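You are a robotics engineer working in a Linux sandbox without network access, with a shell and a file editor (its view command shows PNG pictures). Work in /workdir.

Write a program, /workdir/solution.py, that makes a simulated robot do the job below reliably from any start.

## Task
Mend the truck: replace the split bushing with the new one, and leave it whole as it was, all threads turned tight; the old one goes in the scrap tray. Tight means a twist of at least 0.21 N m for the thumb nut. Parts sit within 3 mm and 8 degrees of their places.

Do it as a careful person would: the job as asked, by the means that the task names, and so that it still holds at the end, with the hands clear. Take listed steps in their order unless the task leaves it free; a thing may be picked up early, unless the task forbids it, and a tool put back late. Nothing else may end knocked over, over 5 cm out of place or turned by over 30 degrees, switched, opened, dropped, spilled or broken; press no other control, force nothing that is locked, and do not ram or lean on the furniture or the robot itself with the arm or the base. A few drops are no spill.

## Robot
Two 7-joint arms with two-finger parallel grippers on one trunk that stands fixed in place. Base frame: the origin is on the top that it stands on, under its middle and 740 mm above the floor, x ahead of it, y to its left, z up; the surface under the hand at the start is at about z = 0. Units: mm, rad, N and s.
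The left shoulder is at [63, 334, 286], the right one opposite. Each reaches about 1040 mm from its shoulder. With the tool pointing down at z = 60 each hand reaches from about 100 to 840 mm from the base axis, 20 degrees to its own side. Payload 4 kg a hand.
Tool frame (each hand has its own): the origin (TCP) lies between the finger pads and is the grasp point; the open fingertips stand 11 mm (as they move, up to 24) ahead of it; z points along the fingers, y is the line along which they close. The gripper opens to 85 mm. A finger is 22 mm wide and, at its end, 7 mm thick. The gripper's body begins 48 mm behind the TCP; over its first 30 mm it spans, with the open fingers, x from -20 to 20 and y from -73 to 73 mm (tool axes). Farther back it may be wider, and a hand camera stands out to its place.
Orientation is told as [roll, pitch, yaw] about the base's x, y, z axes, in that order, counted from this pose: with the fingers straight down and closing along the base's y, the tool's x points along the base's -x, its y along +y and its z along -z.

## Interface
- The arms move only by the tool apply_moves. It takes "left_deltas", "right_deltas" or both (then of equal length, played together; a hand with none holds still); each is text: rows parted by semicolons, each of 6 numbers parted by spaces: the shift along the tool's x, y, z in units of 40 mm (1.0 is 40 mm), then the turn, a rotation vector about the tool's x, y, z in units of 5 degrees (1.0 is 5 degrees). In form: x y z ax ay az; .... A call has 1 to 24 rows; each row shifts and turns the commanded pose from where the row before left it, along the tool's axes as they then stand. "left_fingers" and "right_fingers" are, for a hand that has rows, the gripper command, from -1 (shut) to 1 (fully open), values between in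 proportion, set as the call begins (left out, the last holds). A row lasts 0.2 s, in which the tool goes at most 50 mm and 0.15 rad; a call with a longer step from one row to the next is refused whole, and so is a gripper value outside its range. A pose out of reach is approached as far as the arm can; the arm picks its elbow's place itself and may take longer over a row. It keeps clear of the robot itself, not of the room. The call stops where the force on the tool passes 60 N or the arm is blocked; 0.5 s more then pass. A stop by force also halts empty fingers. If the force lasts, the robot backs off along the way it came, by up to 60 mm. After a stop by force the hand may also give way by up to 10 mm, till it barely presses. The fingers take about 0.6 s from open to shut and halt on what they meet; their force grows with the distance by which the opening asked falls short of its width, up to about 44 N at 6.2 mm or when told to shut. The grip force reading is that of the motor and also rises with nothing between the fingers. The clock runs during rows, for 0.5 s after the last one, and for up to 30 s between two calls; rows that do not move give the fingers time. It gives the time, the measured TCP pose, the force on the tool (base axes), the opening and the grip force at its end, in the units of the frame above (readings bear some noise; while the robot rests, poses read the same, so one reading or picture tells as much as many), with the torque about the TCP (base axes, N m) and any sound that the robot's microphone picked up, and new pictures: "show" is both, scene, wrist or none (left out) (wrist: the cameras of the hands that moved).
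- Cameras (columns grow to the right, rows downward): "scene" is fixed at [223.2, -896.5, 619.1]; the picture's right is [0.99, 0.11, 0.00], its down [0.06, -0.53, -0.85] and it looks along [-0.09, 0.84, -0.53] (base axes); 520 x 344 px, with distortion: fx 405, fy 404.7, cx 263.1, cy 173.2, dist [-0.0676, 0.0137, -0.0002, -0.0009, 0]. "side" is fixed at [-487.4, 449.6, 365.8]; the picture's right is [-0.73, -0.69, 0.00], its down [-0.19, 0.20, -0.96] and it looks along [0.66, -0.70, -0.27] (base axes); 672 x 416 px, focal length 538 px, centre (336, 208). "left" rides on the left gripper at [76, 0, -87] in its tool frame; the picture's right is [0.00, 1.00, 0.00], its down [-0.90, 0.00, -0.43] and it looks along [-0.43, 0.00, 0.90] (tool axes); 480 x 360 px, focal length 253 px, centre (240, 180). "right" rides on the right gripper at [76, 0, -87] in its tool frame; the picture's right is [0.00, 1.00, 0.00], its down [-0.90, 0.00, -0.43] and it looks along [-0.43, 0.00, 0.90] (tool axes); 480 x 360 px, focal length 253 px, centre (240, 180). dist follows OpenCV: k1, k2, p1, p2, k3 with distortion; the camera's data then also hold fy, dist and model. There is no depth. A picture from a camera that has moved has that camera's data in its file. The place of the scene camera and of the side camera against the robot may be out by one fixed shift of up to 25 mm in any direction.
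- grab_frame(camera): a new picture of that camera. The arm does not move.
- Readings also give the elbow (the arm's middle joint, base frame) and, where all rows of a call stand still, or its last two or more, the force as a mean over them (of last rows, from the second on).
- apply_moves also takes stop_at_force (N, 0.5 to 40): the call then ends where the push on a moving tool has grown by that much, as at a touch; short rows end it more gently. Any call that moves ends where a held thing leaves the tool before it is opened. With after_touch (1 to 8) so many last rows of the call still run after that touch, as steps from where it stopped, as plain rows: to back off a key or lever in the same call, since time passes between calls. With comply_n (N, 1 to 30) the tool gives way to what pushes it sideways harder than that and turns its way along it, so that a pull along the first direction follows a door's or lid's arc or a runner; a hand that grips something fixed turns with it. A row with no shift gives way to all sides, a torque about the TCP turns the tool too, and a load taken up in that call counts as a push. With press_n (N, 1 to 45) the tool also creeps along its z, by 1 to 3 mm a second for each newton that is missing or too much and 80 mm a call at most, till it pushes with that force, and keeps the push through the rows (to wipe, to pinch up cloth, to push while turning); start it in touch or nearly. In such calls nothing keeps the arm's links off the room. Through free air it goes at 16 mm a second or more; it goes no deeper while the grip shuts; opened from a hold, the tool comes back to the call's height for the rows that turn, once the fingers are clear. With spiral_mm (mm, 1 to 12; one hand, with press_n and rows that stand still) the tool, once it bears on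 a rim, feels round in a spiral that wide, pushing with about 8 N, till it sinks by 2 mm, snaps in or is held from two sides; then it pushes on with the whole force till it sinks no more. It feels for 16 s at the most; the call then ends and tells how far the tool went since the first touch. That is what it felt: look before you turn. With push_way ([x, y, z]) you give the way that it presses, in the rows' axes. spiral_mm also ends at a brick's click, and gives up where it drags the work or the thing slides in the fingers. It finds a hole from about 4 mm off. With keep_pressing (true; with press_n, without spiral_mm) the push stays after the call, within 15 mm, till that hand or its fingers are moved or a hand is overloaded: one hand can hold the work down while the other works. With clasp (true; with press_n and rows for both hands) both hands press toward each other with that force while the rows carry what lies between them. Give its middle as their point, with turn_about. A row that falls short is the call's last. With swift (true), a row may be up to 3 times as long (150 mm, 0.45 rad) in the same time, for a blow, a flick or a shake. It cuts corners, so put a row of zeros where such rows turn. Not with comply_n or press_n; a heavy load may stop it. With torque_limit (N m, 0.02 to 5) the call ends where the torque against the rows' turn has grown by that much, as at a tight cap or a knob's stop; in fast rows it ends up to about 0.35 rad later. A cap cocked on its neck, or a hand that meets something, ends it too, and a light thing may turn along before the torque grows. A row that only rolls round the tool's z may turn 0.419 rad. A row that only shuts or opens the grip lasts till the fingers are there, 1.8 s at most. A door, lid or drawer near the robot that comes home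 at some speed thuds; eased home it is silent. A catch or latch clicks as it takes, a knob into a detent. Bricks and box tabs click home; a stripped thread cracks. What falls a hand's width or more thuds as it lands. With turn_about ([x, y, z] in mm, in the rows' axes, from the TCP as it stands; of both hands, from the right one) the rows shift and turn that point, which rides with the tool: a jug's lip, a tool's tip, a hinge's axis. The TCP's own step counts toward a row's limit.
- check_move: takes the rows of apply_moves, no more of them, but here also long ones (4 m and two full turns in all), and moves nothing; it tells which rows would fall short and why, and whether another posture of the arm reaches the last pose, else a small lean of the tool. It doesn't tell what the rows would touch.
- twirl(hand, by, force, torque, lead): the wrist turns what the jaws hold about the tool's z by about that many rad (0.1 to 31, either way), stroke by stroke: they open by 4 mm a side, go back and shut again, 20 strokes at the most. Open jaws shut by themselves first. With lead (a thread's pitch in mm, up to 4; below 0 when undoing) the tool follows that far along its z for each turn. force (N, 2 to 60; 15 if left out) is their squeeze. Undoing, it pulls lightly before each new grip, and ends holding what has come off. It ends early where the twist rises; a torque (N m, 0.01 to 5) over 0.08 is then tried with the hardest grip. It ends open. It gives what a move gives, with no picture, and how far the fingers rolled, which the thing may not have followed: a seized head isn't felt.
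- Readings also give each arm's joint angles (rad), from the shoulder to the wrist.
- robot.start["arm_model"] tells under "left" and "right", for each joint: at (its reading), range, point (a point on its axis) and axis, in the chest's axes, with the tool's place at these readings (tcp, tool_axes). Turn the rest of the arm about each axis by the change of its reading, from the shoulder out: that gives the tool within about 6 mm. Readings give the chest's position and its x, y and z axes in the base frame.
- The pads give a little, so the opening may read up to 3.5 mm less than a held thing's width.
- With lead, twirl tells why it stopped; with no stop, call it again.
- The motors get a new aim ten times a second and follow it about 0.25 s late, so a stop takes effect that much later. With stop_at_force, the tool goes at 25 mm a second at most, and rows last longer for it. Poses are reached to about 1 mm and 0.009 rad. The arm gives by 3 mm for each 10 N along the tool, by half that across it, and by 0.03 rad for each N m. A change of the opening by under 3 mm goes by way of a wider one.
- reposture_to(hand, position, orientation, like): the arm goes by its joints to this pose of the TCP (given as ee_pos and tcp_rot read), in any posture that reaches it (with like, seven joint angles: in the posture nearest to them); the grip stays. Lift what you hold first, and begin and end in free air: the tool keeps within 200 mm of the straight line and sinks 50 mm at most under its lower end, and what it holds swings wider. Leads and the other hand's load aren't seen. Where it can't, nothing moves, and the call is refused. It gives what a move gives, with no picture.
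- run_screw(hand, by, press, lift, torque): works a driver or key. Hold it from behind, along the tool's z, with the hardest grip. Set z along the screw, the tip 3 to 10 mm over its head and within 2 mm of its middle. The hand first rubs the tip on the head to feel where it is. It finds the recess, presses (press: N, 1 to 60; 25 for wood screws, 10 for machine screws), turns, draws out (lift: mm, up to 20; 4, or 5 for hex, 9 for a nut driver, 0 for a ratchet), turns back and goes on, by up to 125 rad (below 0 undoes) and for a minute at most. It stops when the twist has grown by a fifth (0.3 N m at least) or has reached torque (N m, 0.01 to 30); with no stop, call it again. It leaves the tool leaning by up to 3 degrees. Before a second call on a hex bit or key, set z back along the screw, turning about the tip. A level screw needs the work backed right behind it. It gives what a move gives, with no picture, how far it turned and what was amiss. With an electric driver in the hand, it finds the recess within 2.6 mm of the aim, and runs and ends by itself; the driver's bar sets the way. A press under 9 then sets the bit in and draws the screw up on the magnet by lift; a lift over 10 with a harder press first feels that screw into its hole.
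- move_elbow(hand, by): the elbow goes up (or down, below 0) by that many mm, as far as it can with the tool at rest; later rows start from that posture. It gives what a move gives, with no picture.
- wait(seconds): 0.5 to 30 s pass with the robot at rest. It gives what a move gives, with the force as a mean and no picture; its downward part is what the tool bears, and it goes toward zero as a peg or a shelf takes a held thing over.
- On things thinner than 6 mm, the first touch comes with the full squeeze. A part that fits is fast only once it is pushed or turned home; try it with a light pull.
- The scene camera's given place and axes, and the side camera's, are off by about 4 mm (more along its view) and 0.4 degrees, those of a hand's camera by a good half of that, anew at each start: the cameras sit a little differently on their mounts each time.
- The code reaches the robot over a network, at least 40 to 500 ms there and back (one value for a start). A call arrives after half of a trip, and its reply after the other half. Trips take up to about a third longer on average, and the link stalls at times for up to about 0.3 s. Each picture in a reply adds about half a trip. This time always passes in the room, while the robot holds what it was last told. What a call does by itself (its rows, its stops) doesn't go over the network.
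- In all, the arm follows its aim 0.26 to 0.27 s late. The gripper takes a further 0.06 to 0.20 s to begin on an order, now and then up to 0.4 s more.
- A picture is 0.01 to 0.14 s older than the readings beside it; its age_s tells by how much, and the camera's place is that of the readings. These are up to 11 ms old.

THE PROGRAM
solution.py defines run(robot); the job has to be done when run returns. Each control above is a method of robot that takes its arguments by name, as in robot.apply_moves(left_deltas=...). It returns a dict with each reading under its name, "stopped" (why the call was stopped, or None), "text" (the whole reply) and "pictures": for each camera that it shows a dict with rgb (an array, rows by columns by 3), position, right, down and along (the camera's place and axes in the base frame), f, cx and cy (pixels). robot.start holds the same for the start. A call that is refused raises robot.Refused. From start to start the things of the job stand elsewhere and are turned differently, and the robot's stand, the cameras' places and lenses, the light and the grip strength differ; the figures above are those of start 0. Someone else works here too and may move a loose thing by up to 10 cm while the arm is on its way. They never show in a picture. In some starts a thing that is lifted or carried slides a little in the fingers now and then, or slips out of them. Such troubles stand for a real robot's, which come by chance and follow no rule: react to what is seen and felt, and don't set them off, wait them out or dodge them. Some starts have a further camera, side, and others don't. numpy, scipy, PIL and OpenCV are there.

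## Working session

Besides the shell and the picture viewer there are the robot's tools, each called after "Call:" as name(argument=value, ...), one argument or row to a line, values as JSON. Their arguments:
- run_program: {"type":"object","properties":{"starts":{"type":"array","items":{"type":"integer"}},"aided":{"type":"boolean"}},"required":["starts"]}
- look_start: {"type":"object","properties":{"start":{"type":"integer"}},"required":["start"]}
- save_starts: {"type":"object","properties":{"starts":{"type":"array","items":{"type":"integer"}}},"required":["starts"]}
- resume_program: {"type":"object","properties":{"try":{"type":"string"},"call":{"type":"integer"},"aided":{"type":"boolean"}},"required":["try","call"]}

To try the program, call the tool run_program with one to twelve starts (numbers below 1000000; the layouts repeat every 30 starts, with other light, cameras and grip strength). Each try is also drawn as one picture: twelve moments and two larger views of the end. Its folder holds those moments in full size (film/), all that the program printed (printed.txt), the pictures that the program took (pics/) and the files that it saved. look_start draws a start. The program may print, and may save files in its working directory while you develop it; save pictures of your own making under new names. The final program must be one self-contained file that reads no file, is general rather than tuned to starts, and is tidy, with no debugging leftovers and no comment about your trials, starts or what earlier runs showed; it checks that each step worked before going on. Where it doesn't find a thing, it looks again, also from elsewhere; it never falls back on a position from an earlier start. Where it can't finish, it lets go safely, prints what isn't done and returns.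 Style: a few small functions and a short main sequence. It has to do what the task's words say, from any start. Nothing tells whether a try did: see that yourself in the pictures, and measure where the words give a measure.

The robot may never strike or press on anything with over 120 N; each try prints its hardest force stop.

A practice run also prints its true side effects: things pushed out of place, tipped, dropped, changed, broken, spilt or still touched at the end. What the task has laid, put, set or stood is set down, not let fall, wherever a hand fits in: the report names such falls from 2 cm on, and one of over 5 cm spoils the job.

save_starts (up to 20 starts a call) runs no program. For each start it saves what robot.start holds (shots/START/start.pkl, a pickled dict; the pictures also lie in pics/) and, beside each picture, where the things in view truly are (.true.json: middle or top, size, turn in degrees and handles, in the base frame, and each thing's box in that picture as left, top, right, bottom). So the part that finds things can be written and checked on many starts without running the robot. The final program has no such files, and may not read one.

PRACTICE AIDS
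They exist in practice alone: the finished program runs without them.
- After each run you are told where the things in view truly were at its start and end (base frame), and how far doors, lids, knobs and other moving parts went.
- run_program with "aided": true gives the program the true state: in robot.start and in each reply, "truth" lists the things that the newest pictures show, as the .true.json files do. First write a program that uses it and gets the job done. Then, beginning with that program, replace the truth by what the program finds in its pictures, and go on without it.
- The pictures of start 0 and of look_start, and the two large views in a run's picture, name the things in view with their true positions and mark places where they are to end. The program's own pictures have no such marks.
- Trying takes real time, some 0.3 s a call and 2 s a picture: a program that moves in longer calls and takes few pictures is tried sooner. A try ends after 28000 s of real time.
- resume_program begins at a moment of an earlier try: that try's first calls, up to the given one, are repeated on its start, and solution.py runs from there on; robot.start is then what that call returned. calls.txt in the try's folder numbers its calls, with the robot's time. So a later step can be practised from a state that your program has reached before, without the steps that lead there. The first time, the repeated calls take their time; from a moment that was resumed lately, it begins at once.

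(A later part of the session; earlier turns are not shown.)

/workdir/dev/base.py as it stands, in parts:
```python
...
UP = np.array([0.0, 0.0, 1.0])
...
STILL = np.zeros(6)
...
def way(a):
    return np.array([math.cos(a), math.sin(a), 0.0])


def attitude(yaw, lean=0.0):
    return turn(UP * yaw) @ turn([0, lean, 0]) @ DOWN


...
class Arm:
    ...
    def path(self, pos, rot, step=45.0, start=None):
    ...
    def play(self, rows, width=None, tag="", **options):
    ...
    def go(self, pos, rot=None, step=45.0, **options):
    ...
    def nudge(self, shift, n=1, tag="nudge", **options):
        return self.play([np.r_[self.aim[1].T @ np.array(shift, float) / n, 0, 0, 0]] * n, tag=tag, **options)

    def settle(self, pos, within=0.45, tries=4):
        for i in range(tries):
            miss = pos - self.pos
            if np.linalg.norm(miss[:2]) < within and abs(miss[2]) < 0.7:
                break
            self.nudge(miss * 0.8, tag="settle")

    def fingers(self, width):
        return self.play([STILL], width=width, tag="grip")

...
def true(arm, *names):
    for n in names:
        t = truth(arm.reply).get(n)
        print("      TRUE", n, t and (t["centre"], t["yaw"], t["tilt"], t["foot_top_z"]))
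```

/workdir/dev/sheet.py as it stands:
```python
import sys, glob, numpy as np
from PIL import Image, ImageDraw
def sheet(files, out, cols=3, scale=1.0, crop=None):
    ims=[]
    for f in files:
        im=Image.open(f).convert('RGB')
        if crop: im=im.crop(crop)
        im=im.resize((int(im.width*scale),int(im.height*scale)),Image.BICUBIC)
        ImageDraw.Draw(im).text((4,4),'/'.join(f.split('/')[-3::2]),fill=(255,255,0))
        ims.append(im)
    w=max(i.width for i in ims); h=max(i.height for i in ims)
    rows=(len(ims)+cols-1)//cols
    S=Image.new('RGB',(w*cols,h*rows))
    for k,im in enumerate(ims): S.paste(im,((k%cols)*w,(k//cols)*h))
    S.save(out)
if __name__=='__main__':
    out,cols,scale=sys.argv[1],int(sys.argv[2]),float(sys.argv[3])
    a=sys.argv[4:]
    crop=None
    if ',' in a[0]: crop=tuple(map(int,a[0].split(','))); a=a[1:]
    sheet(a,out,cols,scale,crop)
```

```bash
cd /workdir; d=$(ls -d runs/* | tail -1); cut -c1-230 $d/printed.txt | head -40
```

```text
   1.0 go     r at [ 385.1 -494.5  389.9] err [-0.1  0.  -0.2] yaw -0.0 F [-0.8  0.7 -0.6] T [-0.02  0.04 -0.01] w 85.0 q [ 0.07  0.12  0.63  1.48 -0.07  1.56 -2.58] 
   2.8 go     r at [ 345.9 -430.5  169.9] err [-0.5  0.8 -0.1] yaw 45.1 F [-0.1 -0.1  0.3] T [-0.02  0.    0.03] w 43.9 q [ 0.06  0.19  0.47  2.17 -0.12  0.8  -1.87] 
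   4.1 go     r at [ 347.4 -431.   109.2] err [ 1.   0.3 -0.8] yaw 45.0 F [-0.6 -1.   0.2] T [ 0.01 -0.03 -0.01] w 43.9 q [-0.01  0.34  0.42  2.26 -0.25  0.59 -1.74] 
   5.6 grip   r at [ 347.  -430.8  109.5] err [ 0.6  0.5 -0.5] yaw 45.0 F [-0.95  0.9   0.4 ] T [-0.04 -0.01 -0.01] w 30.1 q [-0.01  0.34  0.42  2.26 -0.25  0.58 -1.74] 
  10.4 roll   r at [ 346.8 -432.   110.6] err [ 0.4 -0.7 -3.4] yaw -62.9 F [ 1.3   0.62 -9.14] T [ 0.02 -0.01  0.02] w 30.1 q [-1.24  0.82 -1.4   2.21  0.99  1.03  1.3 ] 
      TRUE thumb nut ([346.0, -431.0, 88.0], -153.0, 0, [80.0, 96.0])
  11.8 nudge  r at [ 346.7 -431.3  111.1] err [0.3  0.   0.05] yaw -62.9 F [ 0.8 -0.1  0.7] T [ 0.    0.01 -0.02] w 39.4 q [-1.23  0.82 -1.4   2.21  0.99  1.03  1.29] 
  15.4 roll   r at [ 347.5 -431.4  111.3] err [ 1.1  -0.1   0.25] yaw 44.8 F [0.6 0.  0.2] T [ 0.    0.01 -0.01] w 39.4 q [ 0.61  0.72  1.44  2.27 -0.9   0.98 -0.97] 
  16.6 grip   r at [ 346.8 -431.3  110.9] err [ 0.4   0.   -0.15] yaw 45.0 F [-0.61  0.68  0.69] T [ 0.06 -0.06 -0.05] w 30.1 q [ 0.61  0.72  1.44  2.27 -0.9   0.98 -0.97] 
  21.1 roll   r at [ 346.5 -431.6  111.6] err [ 0.1  -0.3  -3.45] yaw -63.0 F [ 1.03  0.49 -9.28] T [ 0.05 -0.1  -0.02] w 30.1 q [-1.23  0.78 -1.36  2.22  0.97  0.99  1.33] 
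      TRUE thumb nut ([346.0, -431.0, 89.0], 99.0, 0, [81.0, 97.0])
  22.5 nudge  r at [ 346.5 -431.6  111.8] err [ 0.1 -0.3 -0.3] yaw -63.0 F [0.4 0.4 0.4] T [-0.02  0.   -0.02] w 39.7 q [-1.23  0.78 -1.36  2.22  0.97  0.99  1.33] 
  26.2 roll   r at [ 347.  -431.6  111.8] err [ 0.6 -0.3 -0.3] yaw 44.8 F [0.7 0.5 0.5] T [ 0.02  0.02 -0.01] w 39.7 q [ 0.62  0.71  1.44  2.28 -0.89  0.97 -0.98] 
  27.4 grip   r at [ 346.6 -431.2  111.7] err [ 0.2  0.1 -0.4] yaw 44.9 F [-0.61  0.87  0.5 ] T [0.06 0.02 0.  ] w 30.1 q [ 0.61  0.71  1.43  2.28 -0.89  0.97 -0.98] 
  31.9 roll   r at [ 346.6 -431.6  112.7] err [ 0.2 -0.3 -3.4] yaw -62.9 F [  1.35   0.87 -12.21] T [-0.01 -0.04  0.07] w 30.1 q [-1.24  0.79 -1.37  2.22  0.97  1.    1.33] 
      TRUE thumb nut ([346.0, -431.0, 90.0], -9.0, 0, [82.0, 98.0])
  33.3 nudge  r at [ 346.6 -431.4  113.8] err [ 0.2  -0.1   0.65] yaw -62.9 F [-0.7  0.2  0. ] T [-0.02  0.02 -0.01] w 39.6 q [-1.24  0.79 -1.37  2.21  0.96  1.    1.33] 
  37.0 roll   r at [ 346.7 -430.8  113. ] err [ 0.3   0.5  -0.15] yaw 45.0 F [0.3 0.3 0.8] T [ 0.02 -0.04  0.  ] w 39.6 q [ 0.64  0.77  1.5   2.27 -0.93  1.04 -0.92] 
  38.3 grip   r at [ 346.7 -431.   113. ] err [ 0.3   0.3  -0.15] yaw 45.1 F [ 0.3  -0.08  0.26] T [-0.02 -0.04  0.  ] w 30.2 q [ 0.63  0.77  1.5   2.27 -0.93  1.04 -0.92] 
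  42.7 roll   r at [ 346.6 -431.6  114.1] err [ 0.2  -0.3  -3.05] yaw -62.9 F [ 0.92  1.17 -9.64] T [-0.01 -0.05  0.04] w 30.2 q [-1.24  0.8  -1.39  2.22  0.98  1.02  1.32] 
      TRUE thumb nut ([346.0, -431.0, 91.0], -117.0, 0, [83.0, 99.0])
  44.1 nudge  r at [ 346.5 -431.6  114.1] err [ 0.1 -0.3 -0.1] yaw -62.9 F [-0.5 -0.3 -0.1] T [ 0.01 -0.01 -0.02] w 39.4 q [-1.24  0.8  -1.39  2.22  0.98  1.02  1.32] 
  47.7 roll   r at [ 347.  -431.3  114.7] err [0.6 0.  0.5] yaw 44.8 F [ 0.1 -0.6 -0.1] T [-0.01  0.01  0.  ] w 39.4 q [ 0.62  0.72  1.46  2.27 -0.89  0.99 -0.97] 
  48.7 grip   r at [ 346.5 -431.1  114.6] err [0.1 0.2 0.4] yaw 45.0 F [-0.33  0.3   0.53] T [ 0.03  0.   -0.03] w 30.0 q [ 0.62  0.71  1.45  2.27 -0.89  0.99 -0.97] 
  53.2 roll   r at [ 346.3 -431.2  115.5] err [-0.1  0.1 -2.7] yaw -62.9 F [ 0.14 -0.08 -9.65] T [ 0.   -0.02  0.03] w 30.0 q [-1.25  0.81 -1.4   2.21  0.98  1.03  1.31] 
      TRUE thumb nut ([346.0, -431.0, 92.0], 135.0, 0, [84.0, 100.0])
  54.5 nudge  r at [ 346.3 -431.1  115.5] err [-0.1   0.2   0.25] yaw -62.9 F [-0.6 -1.2  0.7] T [ 0.01 -0.01  0.  ] w 39.7 q [-1.25  0.81 -1.4   2.21  0.98  1.03  1.31] 
  58.4 roll   r at [ 346.3 -431.1  115.1] err [-0.1   0.2  -0.15] yaw 44.9 F [-0.1  0.1 -0.1] T [ 0.03 -0.02 -0.02] w 39.7 q [ 0.63  0.78  1.52  2.27 -0.93  1.07 -0.92] 
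  59.6 grip   r at [ 346.4 -431.2  115.2] err [ 0.    0.1  -0.05] yaw 44.9 F [ 0.24 -0.27  0.19] T [-0.03  0.   -0.02] w 30.0 q [ 0.63  0.78  1.52  2.27 -0.93  1.07 -0.92] 
  64.0 roll   r at [ 346.5 -431.2  116.3] err [ 0.1   0.1  -2.95] yaw -62.5 F [-0.65  3.04 -9.98] T [ 0.02  0.05 -0.04] w 30.0 q [-1.26  0.96 -1.55  2.21  1.07  1.2   1.19] 
      TRUE thumb nut ([346.0, -431.0, 93.0], 27.0, 0, [85.0, 101.0])
  65.4 nudge  r at [ 346.7 -431.4  116.5] err [ 0.3 -0.1  0.2] yaw -62.7 F [ 0.7  0.7 -0.2] T [ 0.03 -0.01  0.01] w 39.5 q [-1.25  0.96 -1.55  2.21  1.07  1.2   1.19] 
  69.0 roll   r at [ 347.4 -431.3  116.3] err [ 1.  0. -0.] yaw 45.0 F [-0.1 -0.9 -0.2] T [-0.01  0.01  0.  ] w 39.5 q [ 0.65  0.8   1.55  2.27 -0.94  1.09 -0.9 ] 
  70.5 grip   r at [ 346.9 -430.9  116.4] err [0.5 0.4 0.1] yaw 45.1 F [-0.52  0.44  0.2 ] T [ 0.04  0.03 -0.01] w 29.9 q [ 0.64  0.8   1.55  2.27 -0.94  1.09 -0.9 ] 
  74.8 roll   r at [ 346.6 -431.8  117.5] err [ 0.2 -0.5 -2.8] yaw -62.8 F [-0.94  2.68 -9.66] T [0.09 0.   0.  ] w 29.9 q [-1.26  0.93 -1.53  2.21  1.05  1.17  1.22] 
      TRUE thumb nut ([346.0, -431.0, 94.0], -81.0, 0, [86.0, 102.0])
  76.2 nudge  r at [ 347.1 -431.4  117.4] err [ 0.7  -0.1   0.05] yaw -62.7 F [0.5 0.9 0.4] T [0.01 0.   0.03] w 39.8 q [-1.25  0.93 -1.52  2.21  1.05  1.18  1.22] 
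  79.9 roll   r at [ 347.3 -431.3  117.9] err [0.9  0.   0.55] yaw 44.7 F [-0.3 -0.3 -0.8] T [ 0.01  0.01 -0.03] w 39.8 q [ 0.65  0.82  1.58  2.27 -0.95  1.12 -0.89] 
  80.9 grip   r at [ 347.  -430.7  117.9] err [0.6  0.6  0.55] yaw 45.1 F [-0.05  0.55  0.28] T [0.   0.   0.03] w 29.9 q [ 0.65  0.82  1.57  2.27 -0.95  1.12 -0.88] 
  85.3 roll   r at [ 346.7 -431.9  118.3] err [ 0.3  -0.6  -3.05] yaw -63.0 F [ 0.49 -2.21 -9.11] T [-0.05 -0.02  0.  ] w 29.9 q [-1.26  0.9  -1.51  2.21  1.03  1.15  1.23] 
```

```bash
cd /workdir; cat > dev/tools.py <<'EOF'
import json, math, glob, numpy as np, cv2
from PIL import Image
np.set_printoptions(suppress=True, precision=2, linewidth=200)
def load(png):
    p={k:(np.array(v) if isinstance(v,list) else v) for k,v in json.load(open(png[:-4]+'.json')).items()}
    p['rgb']=np.array(Image.open(png).convert('RGB')); return p
def proj(p,X):
    d=np.asarray(X,float)-p['position']; z=d@p['along']
    return np.stack([p['cx']+p['f']*(d@p['right'])/z, p['cy']+p['f']*(d@p['down'])/z],-1)
def back(p,uv,z):
    uv=np.asarray(uv,float)
    r=p['along']+((uv[...,:1]-p['cx'])*p['right']+(uv[...,1:]-p['cy'])*p['down'])/p['f']
    return p['position']+r*((z-p['position'][2])/r[...,2:])
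def ortho(p,K,U,z,ur=(-70,100),vr=(-120,120),s=5,grid=10):
    """top view at height z in truck axes; u to the right, v up"""
    u=np.array([math.cos(U),math.sin(U),0]); v=np.array([-u[1],u[0],0])
    a,b=np.meshgrid(np.arange(ur[0],ur[1],1/s),np.arange(vr[1],vr[0],-1/s))
    X=np.array([K[0],K[1],z])+a[...,None]*u+b[...,None]*v
    m=(proj(p,X)-0.5).astype(np.float32)
    im=cv2.remap(p['rgb'],m[...,0],m[...,1],cv2.INTER_CUBIC)
    for g in range(-200,200,grid):
        for k in range(-200,200,grid):
            x,y=int((g-ur[0])*s),int((vr[1]-k)*s)
            cv2.drawMarker(im,(x,y),(255,0,255) if g%50 or k%50 else (255,255,0),cv2.MARKER_CROSS,5)
    return im
EOF
python3 - <<'EOF'
import sys; sys.path.insert(0,'dev')
from tools import *
p=load('runs/007_start23/pics/145_right.png'); K=np.array([346.4,-431.3]); U=math.radians(45)
print(p['position'])
ims=[ortho(p,K,U,z,ur=(-50,100),vr=(-120,60),s=5) for z in (18,72)]
Image.fromarray(np.hstack(ims)).save('viz/a.png')
EOF
```

```text
[ 352.9 -426.4  259.5]
```

View /workdir/viz/a.png

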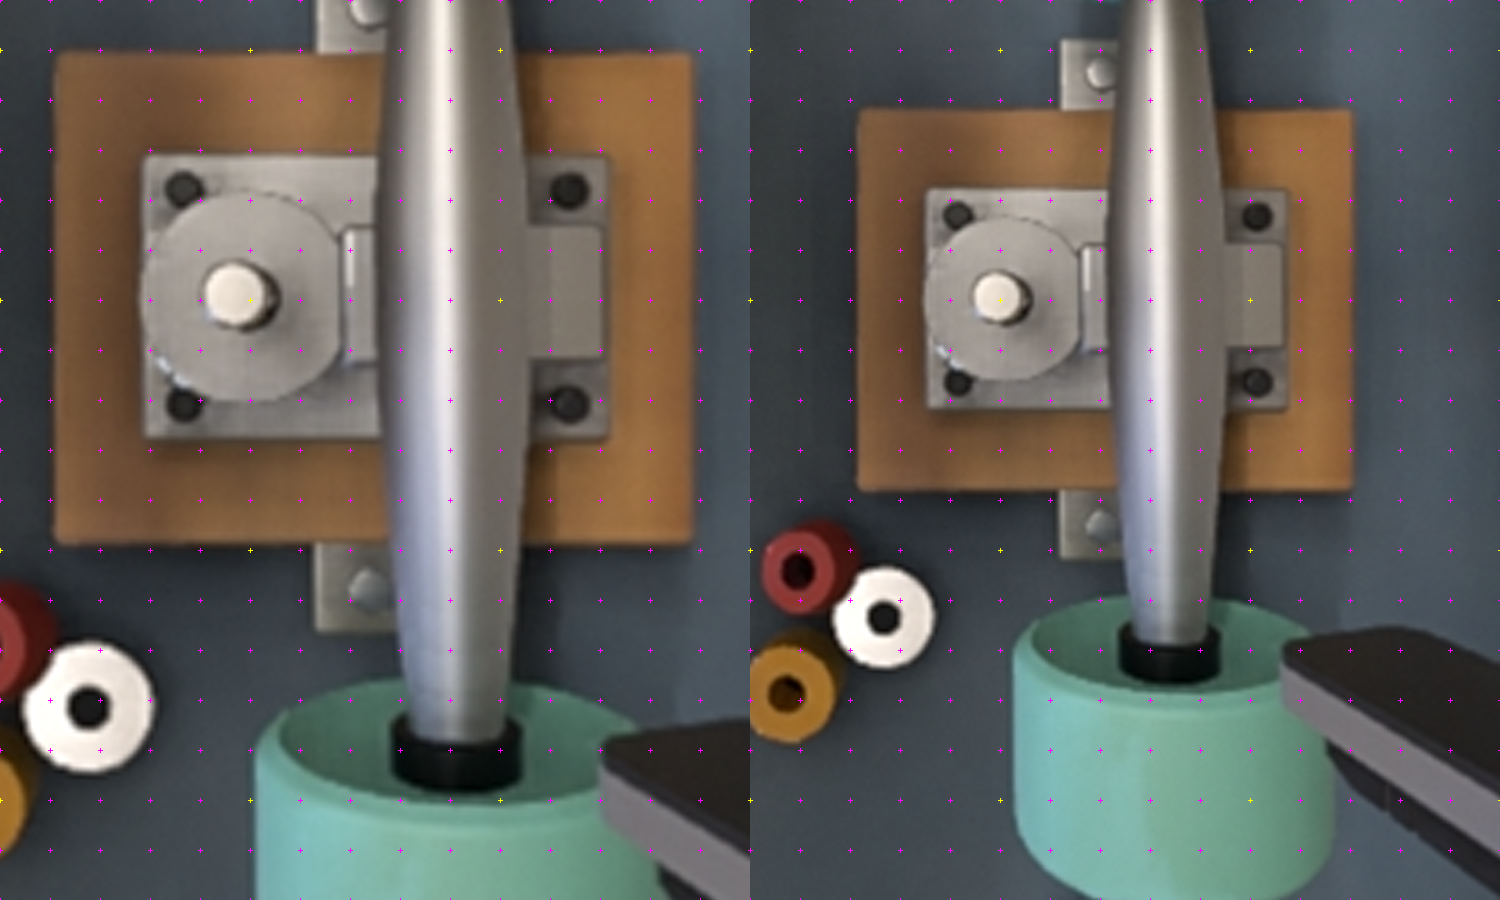

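```bash
cd /workdir; python3 dev/sheet.py viz/a.png 2 5.5 130,90,290,230 runs/004_start6/pics/018_right.png runs/007_start23/pics/147_right.png;  python3 - <<'EOF'
from PIL import Image
a=Image.open('viz/a.png')
b=Image.open('shots/7/pics/000_scene.png').crop((220,190,350,290)).resize((880,677),Image.BICUBIC)
c=Image.open('shots/24/pics/000_scene.png').crop((210,160,330,255)).resize((880,697),Image.BICUBIC)
S=Image.new('RGB',(1760,a.height+697)); S.paste(a,(0,0)); S.paste(b,(0,a.height)); S.paste(c,(880,a.height)); S.save('viz/a.png')
EOF
```

```text
(no output)
```

View /workdir/viz/a.png

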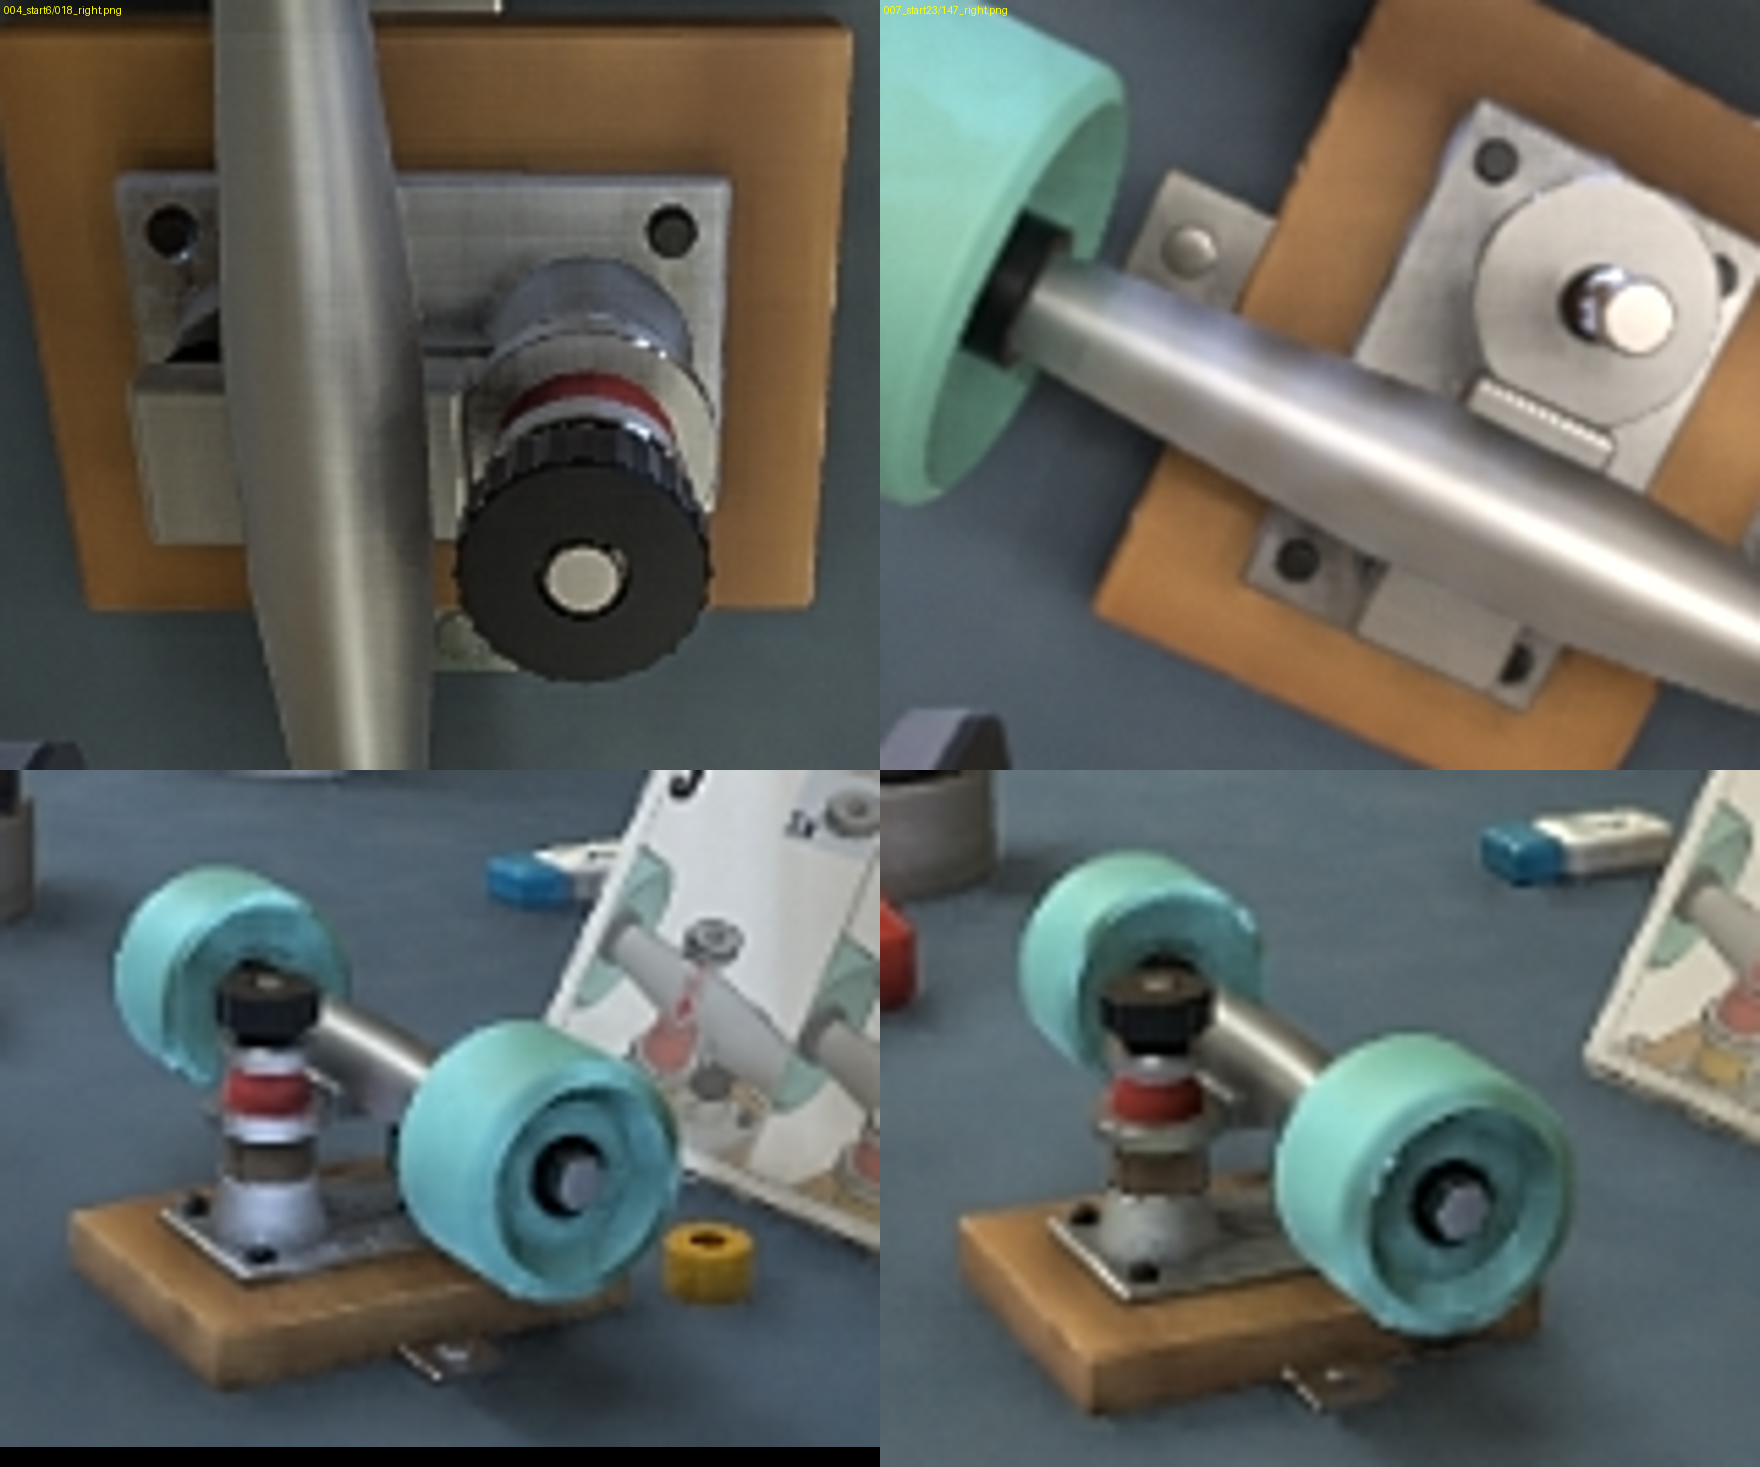

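```bash
cd /workdir; python3 - <<'EOF'
import sys; sys.path.insert(0,'dev')
from tools import *
K=np.array([275.7,-360.6]); U=math.radians(45)
P=[load(f'runs/004_start6/pics/{n}_right.png') for n in ('013','018','020')]
rows=[]
for z in (60,67):
    rows.append(np.hstack([ortho(p,K,U,z,ur=(-22,72),vr=(-45,45),s=6) for p in P]))
Image.fromarray(np.vstack(rows)).save('viz/a.png')
for p in P:
    d=p['position'][:2]-K; print(d@[.7071,.7071], d@[-.7071,.7071], p['position'][2])
EOF
```

```text
30.263880000000007 -1.555619999999992 259.4
-0.848519999999995 -76.93248 236.1
-0.35354999999996034 75.58899000000002 236.9
```

View /workdir/viz/a.png

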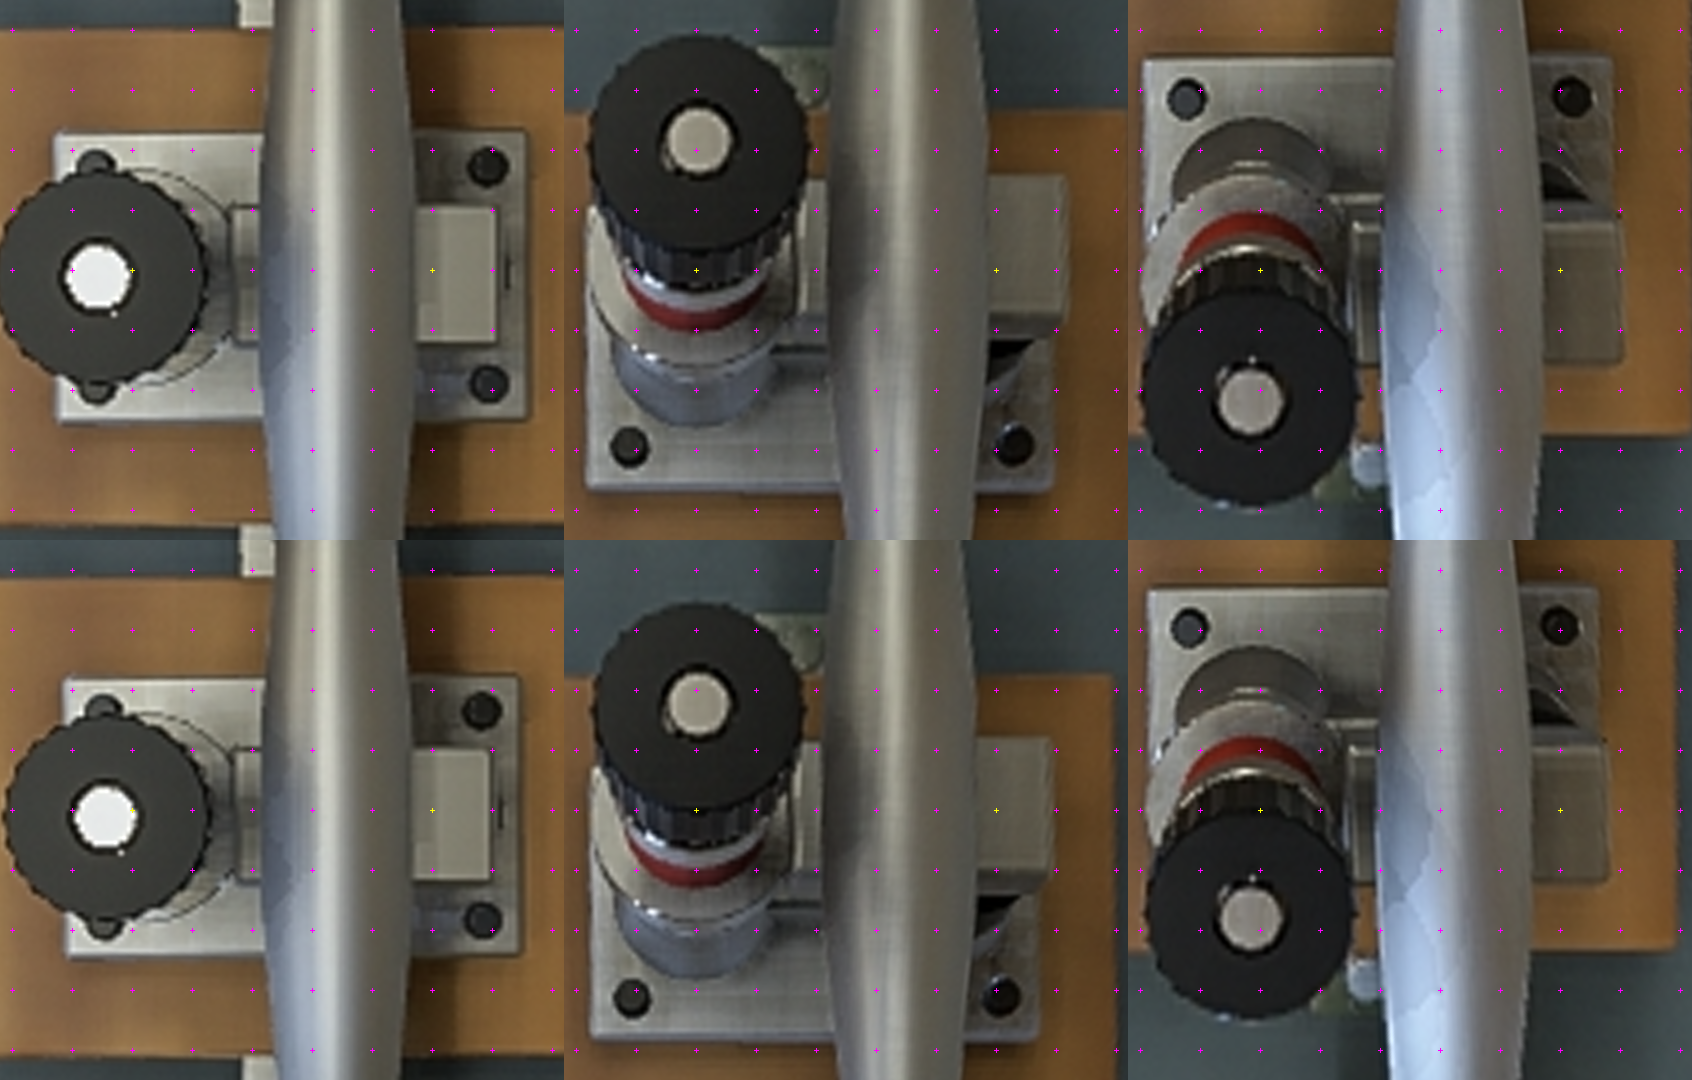

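```bash
cd /workdir; cat > dev/e6.py <<'EOF'
def roll(h, angle, rate, extra=(), **kw):
    n = math.ceil(abs(angle) / rate)
    return h.play([np.array([0, 0, 0, 0, 0, angle / n])] * n + list(extra), tag="roll", **kw)

def run(robot):
    h = Arm(robot, "right")
    K = np.array([346.4, -431.3, 0]); U = math.radians(45); u = way(U); v = way(U + math.pi / 2)
    R = attitude(U - 0.0)
    S = np.array([470, -560, 0.])
    up = lambda z: z * UP
    def park(s, z):
        h.go(s + up(140), R); h.go(s + up(z + 5), R)
        h.nudge([0, 0, -12], n=10, stop_at_force=2, tag="down"); h.fingers(h.width + 14); h.go(s + up(70), R, show="wrist")
    park(S, 30); true(h, "thumb nut")
    h.go(S + up(140), R)
    for name, z, s in (("thick washer", 74.0, np.array([430, -610, 0.])), ("cone bushing", 62.5, np.array([380, -650, 0.]))):
        h.go(K + up(140), R); h.go(K + up(z + 23.7), R, step=25)
        h.fingers(0)
        h.go(K + up(140), R, step=12, show="wrist"); true(h, name)
        park(s, 24); true(h, name); h.go(s + up(140), R)
    G = K + 56.5 * u
    h.go(G + up(140), R, width=34, show="wrist"); h.go(G + up(100), R); h.settle(G + up(100))
    h.go(G + up(56 + 23.9), R, step=3, stop_at_force=4); true(h, "wheel hanger")
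    h.fingers(0); true(h, "wheel hanger")
    h.play([STILL] * 3, show="wrist")
    h.go(G + up(90), R, step=3); h.play([STILL] * 3); true(h, "wheel hanger")
    h.go(G + up(135), R, step=8); h.play([STILL] * 3, show="both"); true(h, "wheel hanger")
    h.go(G + up(170), R, show="both"); true(h, "wheel hanger")
    robot.grab_frame(camera="side")
    P = np.array([560, -460, 0.]); P = np.array([250, -690, 0.]) + 0
    P = np.array([530, -470, 0.])
    h.go(P + up(170), R, step=30); true(h, "wheel hanger")
    h.go(P + up(56), R, step=30); h.nudge([0, 0, -20], n=20, stop_at_force=2, tag="down"); true(h, "wheel hanger")
    h.play([STILL] * 3, show="wrist")
    h.fingers(36); true(h, "wheel hanger")
    h.play([STILL] * 5, show="wrist"); true(h, "wheel hanger")
    h.nudge([0, 0, 45], n=4, show="both"); true(h, "wheel hanger")
    h.go(P + up(170), R, show="wrist", width=40); true(h, "wheel hanger")
    h.go(K + up(150), R, show="wrist")
    h.go(K + 50 * u + up(130), attitude(U, 0.3), show="wrist")
    h.go(K + up(130), R)
    h.go(K + up(100), R, show="wrist")
    h.go(K + up(42 + 23.9), R, step=15); h.fingers(0); h.play([STILL] * 3, show="wrist"); true(h, "split bushing")
    h.go(K + up(130), R, step=8, show="wrist"); true(h, "split bushing")
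    # test the insertion with an offset
    h.go(K + 2.5 * u + up(125), R)
    h.nudge([0, 0, -14], n=14, stop_at_force=2, tag="down", show="wrist"); true(h, "split bushing")
    h.play([STILL] * 3, press_n=6, spiral_mm=5, tag="spiral", show="wrist"); true(h, "split bushing")
    h.play([STILL] * 3)
EOF
python3 - <<'EOF'
s=open('/workdir/dev/e6.py').read()
s=s.replace("    P = np.array([560, -460, 0.]); P = np.array([250, -690, 0.]) + 0\n    P = np.array([530, -470, 0.])\n","    P = np.array([450, -640, 0.])\n")
s=s.replace('S = np.array([470, -560, 0.])','S = np.array([300, -530, 0.])').replace("np.array([430, -610, 0.])","np.array([270, -570, 0.])").replace("np.array([380, -650, 0.])","np.array([320, -600, 0.])")
open('/workdir/dev/e6.py','w').write(s)
import numpy as np
# clearance check of the hanger's parking place in start 23
u=np.array([1,1])/2**.5; v=np.array([-1,1])/2**.5; K=np.array([346.4,-431.3])
for n,p in dict(P=(450,-640),board=(608,-665),new=(379,-547),nut=(300,-530),wa=(270,-570),co=(320,-600),leaf=(600,-295)).items():
    d=np.array(p)-K; print(n, round(d@u), round(d@v))
EOF
```

```text
P -74 -221
board 20 -350
new -59 -105
nut -103 -37
wa -152 -44
co -138 -101
leaf 276 -83
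```

```bash
cd /workdir; sed -i 's/np.array(\[450, -640, 0.\])/np.array([463, -661, 0.])/' dev/e6.py; cat dev/base.py dev/e6.py > solution.py
```

```text
(no output)
```

Call:
resume_program(
  try="008_start23",
  call=40,
  aided=true,
)

```text
start 23: the program crashed; ended at 151 s after 34 calls; force stops 0; side effects: none; picture: runs/009_start23/film.png
truly, at the start (base frame, mm): new bushing middle [379.0, -547.0, 8.0], turned -90.0 degrees; wheel hanger middle [363.0, -414.0, 67.0], turned -45.0 degrees; cone bushing middle [346.0, -431.0, 67.0], turned -45.0 degrees; thick washer middle [346.0, -431.0, 76.0], turned -45.0 degrees; thumb nut middle [346.0, -431.0, 87.0], turned -45.0 degrees; split bushing middle [346.0, -431.0, 48.0], turned -45.0 degrees; truck scrap top [99.0, -212.0, 4.0], turned -45.0 degrees; leaflet middle [600.0, -295.0, 133.0], turned -33.0 degrees; sun stick middle [332.0, 35.0, 9.0], turned -134.0 degrees; peg board middle [608.0, -665.0, 11.0], turned -45.0 degrees
truly, at the end (base frame, mm): new bushing middle [379.0, -547.0, 8.0], turned -90.0 degrees; wheel hanger middle [364.0, -414.0, 66.0], turned -45.0 degrees; cone bushing middle [321.0, -599.0, 6.0], turned -44.0 degrees; thick washer middle [270.0, -571.0, 3.0], turned -43.0 degrees; thumb nut middle [299.0, -530.0, 8.0], turned 170.0 degrees; split bushing middle [347.0, -431.0, 48.0], turned -45.0 degrees; truck scrap top [99.0, -212.0, 4.0], turned -45.0 degrees; leaflet middle [600.0, -295.0, 133.0], turned -33.0 degrees; scrap tray middle [99.0, -212.0, 14.0], turned -45.0 degrees; peg board middle [608.0, -665.0, 11.0], turned -45.0 degrees; sun stick middle [332.0, 35.0, 9.0], turned -134.0 degrees
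 -599.4  140. ] err [ 0.6  0.6 -0. ] yaw 44.7 F [-1.2 -0.4 -0.2] T [0.   0.02 0.02] w 37.4 q [-1.03  0.4  -0.3   1.99  0.17  0.77 -1.73] 
 142.8 go     r at [ 386.2 -392.5  139.8] err [-0.15 -1.15 -0.2 ] yaw 44.7 F [1.  0.6 0.7] T [ 0.01  0.02 -0.01] w 33.6 q [-0.46  0.33 -0.34  2.12  0.17  0.72 -2.36] 
 143.7 go     r at [ 386.2 -391.7   99.6] err [-0.15 -0.35 -0.4 ] yaw 44.7 F [-0.1 -0.2 -0.8] T [ 0.    0.01 -0.05] w 33.6 q [-0.45  0.42 -0.33  2.17  0.25  0.59 -2.43] 
 145.4 go     r at [ 387.3 -391.9   89.9] err [ 0.95 -0.55 10.  ] yaw 44.7 F [-0.1  0.1  0. ] T [-0.01  0.   -0.01] w 33.9 q [-0.43  0.45 -0.31  2.18  0.26  0.55 -2.44] ["stopped in row 5 (right hand): the force on the tool changed by as much as was asked; the commanded pose now lies on the row's line, as far along as the tool got"]
      TRUE wheel hanger ([364.0, -414.0, 66.0], -45.0, 3, [31.0, 102.0])
 146.7 grip   r at [ 387.5 -391.6   90. ] err [0.2 0.3 0.1] yaw 44.7 F [0.38 0.69 0.33] T [ 0.02 -0.03  0.02] w 0.0 q [-0.43  0.45 -0.31  2.17  0.26  0.55 -2.44] 
      TRUE wheel hanger ([364.0, -414.0, 66.0], -45.0, 3, [30.0, 102.0])
 147.9        r at [ 387.5 -391.6   90. ] err [0.2 0.3 0.1] yaw 44.7 F [0.91 1.34 0.25] T [ 0.02 -0.03  0.02] w 0.0 q [-0.43  0.45 -0.31  2.17  0.26  0.55 -2.44] 
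 148.8 go     r at [ 386.6 -391.    89.9] err [ 0.25  0.35 -0.1 ] yaw 45.2 F [ 2.3  1.1 -0.1] T [ 0.02 -0.05  0.01] w 0.0 q [-0.43  0.45 -0.32  2.18  0.26  0.55 -2.43] 
 150.1        r at [ 386.6 -391.    89.9] err [ 0.25  0.35 -0.1 ] yaw 45.2 F [ 2.2   1.42 -0.11] T [ 0.01 -0.06  0.01] w 0.0 q [-0.43  0.45 -0.32  2.18  0.26  0.55 -2.43] 
      TRUE wheel hanger ([364.0, -414.0, 66.0], -45.0, 3, [30.0, 102.0])
 151.1 go     r at [ 385.3 -391.3   96.6] err [ -1.05   0.05 -38.4 ] yaw 45.2 F [-0.2  0.3  0.3] T [-0.03  0.    0.  ] w 0.0 q [-0.43  0.43 -0.32  2.17  0.25  0.57 -2.42] ['stopped in row 3 (right hand): the held thing left the tool; the commanded pose is now the measured one']
Traceback (most recent call last):
  File "solution.py", line 165, in run
    h.go(G + up(135), R, step=8); h.play([STILL] * 3, show="both"); true(h, "wheel hanger")
    ~~~~^^^^^^^^^^^^^^^^^^^^^^^^
  File "solution.py", line 111, in go
    raise Trouble("did not arrive")
<run_path>.Trouble: did not arrive
```

```bash
cd /workdir; d=$(ls -d runs/* | tail -1); cut -c1-260 $d/printed.txt | sed 's/ q \[[^]]*\]//' | tail -n +18; ls $d/pics/*.png | xargs -n1 basename | tr '\n' ' '
```

```text
      TRUE thick washer ([270.0, -571.0, 3.0], -43.0, 0, [0.0, 6.0])
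 125.5 go     r at [ 270.9 -570.2  139.6] err [ 0.9 -0.2 -0.4] yaw 45.3 F [-0.4  0.6  0.6] T [ 0.    0.04 -0.01] w 40.9 
 126.9 go     r at [ 348.4 -431.2  138.8] err [ 2.   0.1 -1.2] yaw 45.1 F [-0.5  0.4  0.6] T [0.02 0.02 0.02] w 40.9 
 128.2 go     r at [ 346.1 -431.7   85.9] err [-0.3 -0.4 -0.3] yaw 45.1 F [-0.3  0.8  0.1] T [ 0.01 -0.02 -0.01] w 40.9 
 129.4 grip   r at [ 346.1 -431.7   86. ] err [-0.3 -0.4 -0.2] yaw 45.2 F [-0.15  0.21  0.15] T [0.01 0.01 0.04] w 24.0 
 131.0 go     r at [ 346.6 -431.5  140.5] err [ 0.2 -0.2  0.5] yaw 45.1 F [ 1.2 -0.1  0.4] T [ 0.02 -0.03 -0.01] w 24.0 
      TRUE cone bushing ([347.0, -431.0, 122.0], -44.0, 2, [116.0, 129.0])
 133.5 go     r at [ 320.5 -599.   139.6] err [ 0.5  1.  -0.4] yaw 45.2 F [-1.   0.5 -0.3] T [-0.01 -0.01  0.  ] w 24.0 
 135.5 go     r at [ 319.3 -600.4   29.1] err [-0.7 -0.4  0.1] yaw 45.1 F [ 0.7  0.4 -0.1] T [-0.01 -0.02  0.  ] w 24.0 
 137.3 down   r at [ 319.9 -599.8   24.7] err [-0.1  0.2  7.7] yaw 45.1 F [0.6 0.3 0. ] T [ 0.    0.01 -0.01] w 24.0 ["stopped in row 6 (right hand): the force on the tool changed by as much as was asked; the comma
 138.6 grip   r at [ 319.9 -599.8   24.6] err [ 0.   0.  -0.1] yaw 45.1 F [ 0.   -0.12  0.14] T [0.02 0.   0.02] w 38.0 
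 139.8 go     r at [ 320.2 -600.    69.8] err [ 0.2  0.  -0.2] yaw 44.7 F [-0.2 -0.6  0.1] T [-0.02 -0.01 -0.02] w 38.0 
      TRUE cone bushing ([321.0, -599.0, 6.0], -44.0, 0, [0.0, 12.0])
 141.0 go     r at [ 320.6 -599.4  140. ] err [ 0.6  0.6 -0. ] yaw 44.7 F [-1.2 -0.4 -0.2] T [0.   0.02 0.02] w 37.4 
 142.8 go     r at [ 386.2 -392.5  139.8] err [-0.15 -1.15 -0.2 ] yaw 44.7 F [1.  0.6 0.7] T [ 0.01  0.02 -0.01] w 33.6 
 143.7 go     r at [ 386.2 -391.7   99.6] err [-0.15 -0.35 -0.4 ] yaw 44.7 F [-0.1 -0.2 -0.8] T [ 0.    0.01 -0.05] w 33.6 
 145.4 go     r at [ 387.3 -391.9   89.9] err [ 0.95 -0.55 10.  ] yaw 44.7 F [-0.1  0.1  0. ] T [-0.01  0.   -0.01] w 33.9 ["stopped in row 5 (right hand): the force on the tool changed by as much as was asked; the
      TRUE wheel hanger ([364.0, -414.0, 66.0], -45.0, 3, [31.0, 102.0])
 146.7 grip   r at [ 387.5 -391.6   90. ] err [0.2 0.3 0.1] yaw 44.7 F [0.38 0.69 0.33] T [ 0.02 -0.03  0.02] w 0.0 
      TRUE wheel hanger ([364.0, -414.0, 66.0], -45.0, 3, [30.0, 102.0])
 147.9        r at [ 387.5 -391.6   90. ] err [0.2 0.3 0.1] yaw 44.7 F [0.91 1.34 0.25] T [ 0.02 -0.03  0.02] w 0.0 
 148.8 go     r at [ 386.6 -391.    89.9] err [ 0.25  0.35 -0.1 ] yaw 45.2 F [ 2.3  1.1 -0.1] T [ 0.02 -0.05  0.01] w 0.0 
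 150.1        r at [ 386.6 -391.    89.9] err [ 0.25  0.35 -0.1 ] yaw 45.2 F [ 2.2   1.42 -0.11] T [ 0.01 -0.06  0.01] w 0.0 
      TRUE wheel hanger ([364.0, -414.0, 66.0], -45.0, 3, [30.0, 102.0])
 151.1 go     r at [ 385.3 -391.3   96.6] err [ -1.05   0.05 -38.4 ] yaw 45.2 F [-0.2  0.3  0.3] T [-0.03  0.    0.  ] w 0.0 ['stopped in row 3 (right hand): the held thing left the tool; the commanded pose is now 
Traceback (most recent call last):
  File "solution.py", line 165, in run
    h.go(G + up(135), R, step=8); h.play([STILL] * 3, show="both"); true(h, "wheel hanger")
    ~~~~^^^^^^^^^^^^^^^^^^^^^^^^
  File "solution.py", line 111, in go
    raise Trouble("did not arrive")
<run_path>.Trouble: did not arrive
056_right.png 062_right.png 068_right.png 074_right.png 080_right.png 086_right.png 088_right.png 093_right.png 
```

```bash
cd /workdir; P=runs/009_start23/pics; python3 dev/sheet.py viz/a.png 3 2.2 120,100,360,340 $P/{056,062,068,080,088,093}_right.png; cut -c1-200 runs/009_start23/printed.txt | sed 's/ q \[[^]]*\]//' | head -18; tail -12 runs/009_start23/calls.txt
```

```text
 104.9 go     r at [ 299.2 -529.1  139.4] err [-0.8  0.9 -0.6] yaw 44.7 F [-0.1  0.4  0. ] T [-0.05  0.    0.02] w 30.1 
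 106.2 go     r at [ 299.3 -529.1   35.4] err [-0.7  0.9  0.4] yaw 44.8 F [ 0.1 -0.7  0.3] T [0.   0.   0.02] w 30.1 
 107.9 down   r at [ 299.3 -529.9   31.3] err [-0.7  0.1  8.3] yaw 44.7 F [-0.3  0.5  0.3] T [0.02 0.01 0.02] w 30.1 ["stopped in row 6 (right hand): the 
 108.9 grip   r at [ 299.3 -529.9   31.2] err [ 0.   0.  -0.1] yaw 44.7 F [-0.11  0.13  0.27] T [ 0.02  0.05 -0.02] w 43.5 
 109.8 go     r at [ 300.3 -530.2   69.8] err [ 0.3 -0.2 -0.2] yaw 45.2 F [0.3 0.2 0.2] T [ 0.01 -0.04 -0.02] w 43.5 
      TRUE thumb nut ([299.0, -530.0, 8.0], 170.0, 0, [0.0, 16.0])
 110.9 go     r at [ 300.2 -530.2  138.8] err [ 0.2 -0.2 -1.2] yaw 45.2 F [0.1 0.9 0.7] T [0.05 0.01 0.  ] w 43.5 
 112.2 go     r at [ 346.2 -430.5  139.9] err [-0.2  0.8 -0.1] yaw 45.2 F [0.6 0.6 0.3] T [ 0.    0.   -0.01] w 43.5 
 113.3 go     r at [ 346.6 -430.6   96.5] err [ 0.2  0.7 -1.2] yaw 45.3 F [ 0.5 -0.4  0.7] T [0.04 0.01 0.  ] w 43.5 
 114.8 grip   r at [ 346.6 -430.6   96.8] err [ 0.2  0.7 -0.9] yaw 45.3 F [-0.11  0.02 -0.01] T [-0.02  0.03  0.  ] w 26.9 
 116.3 go     r at [ 346.5 -430.7  139.9] err [ 0.1  0.6 -0.1] yaw 45.3 F [0.1 0.  0.5] T [ 0.    0.   -0.03] w 26.9 
      TRUE thick washer ([346.0, -431.0, 120.0], -43.0, 2, [116.0, 123.0])
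 118.5 go     r at [ 272.6 -570.6  140.9] err [ 2.6 -0.6  0.9] yaw 45.3 F [-0.2 -0.3 -1.2] T [ 0.02  0.01 -0.01] w 26.9 
 120.6 go     r at [ 270.7 -570.5   29.1] err [ 0.7 -0.5  0.1] yaw 45.2 F [ 0.4 -0.3  0. ] T [ 0.02 -0.01  0.01] w 26.9 
 122.3 down   r at [ 270.7 -570.3   23.9] err [ 0.7 -0.3  6.9] yaw 45.3 F [ 0.1  0.6 -0.4] T [-0.04  0.04  0.02] w 26.9 ["stopped in row 6 (right hand): t
 123.4 grip   r at [ 270.7 -570.3   23.8] err [ 0.   0.  -0.1] yaw 45.3 F [ 0.13 -0.07  0.23] T [-0.02  0.    0.01] w 40.9 
 124.4 go     r at [ 270.  -570.3   70.4] err [ 0.  -0.3  0.4] yaw 45.3 F [-0.4  0.6  0.5] T [ 0.01 -0.04 -0.02] w 40.9 
      TRUE thick washer ([270.0, -571.0, 3.0], -43.0, 0, [0.0, 6.0])
63 137.3 s apply_moves
64 138.6 s apply_moves
65 139.8 s apply_moves
66 141.0 s apply_moves
67 142.8 s apply_moves
68 143.7 s apply_moves
69 145.4 s apply_moves
70 146.7 s apply_moves
71 147.9 s apply_moves
72 148.8 s apply_moves
73 150.1 s apply_moves
74 151.1 s apply_moves
```

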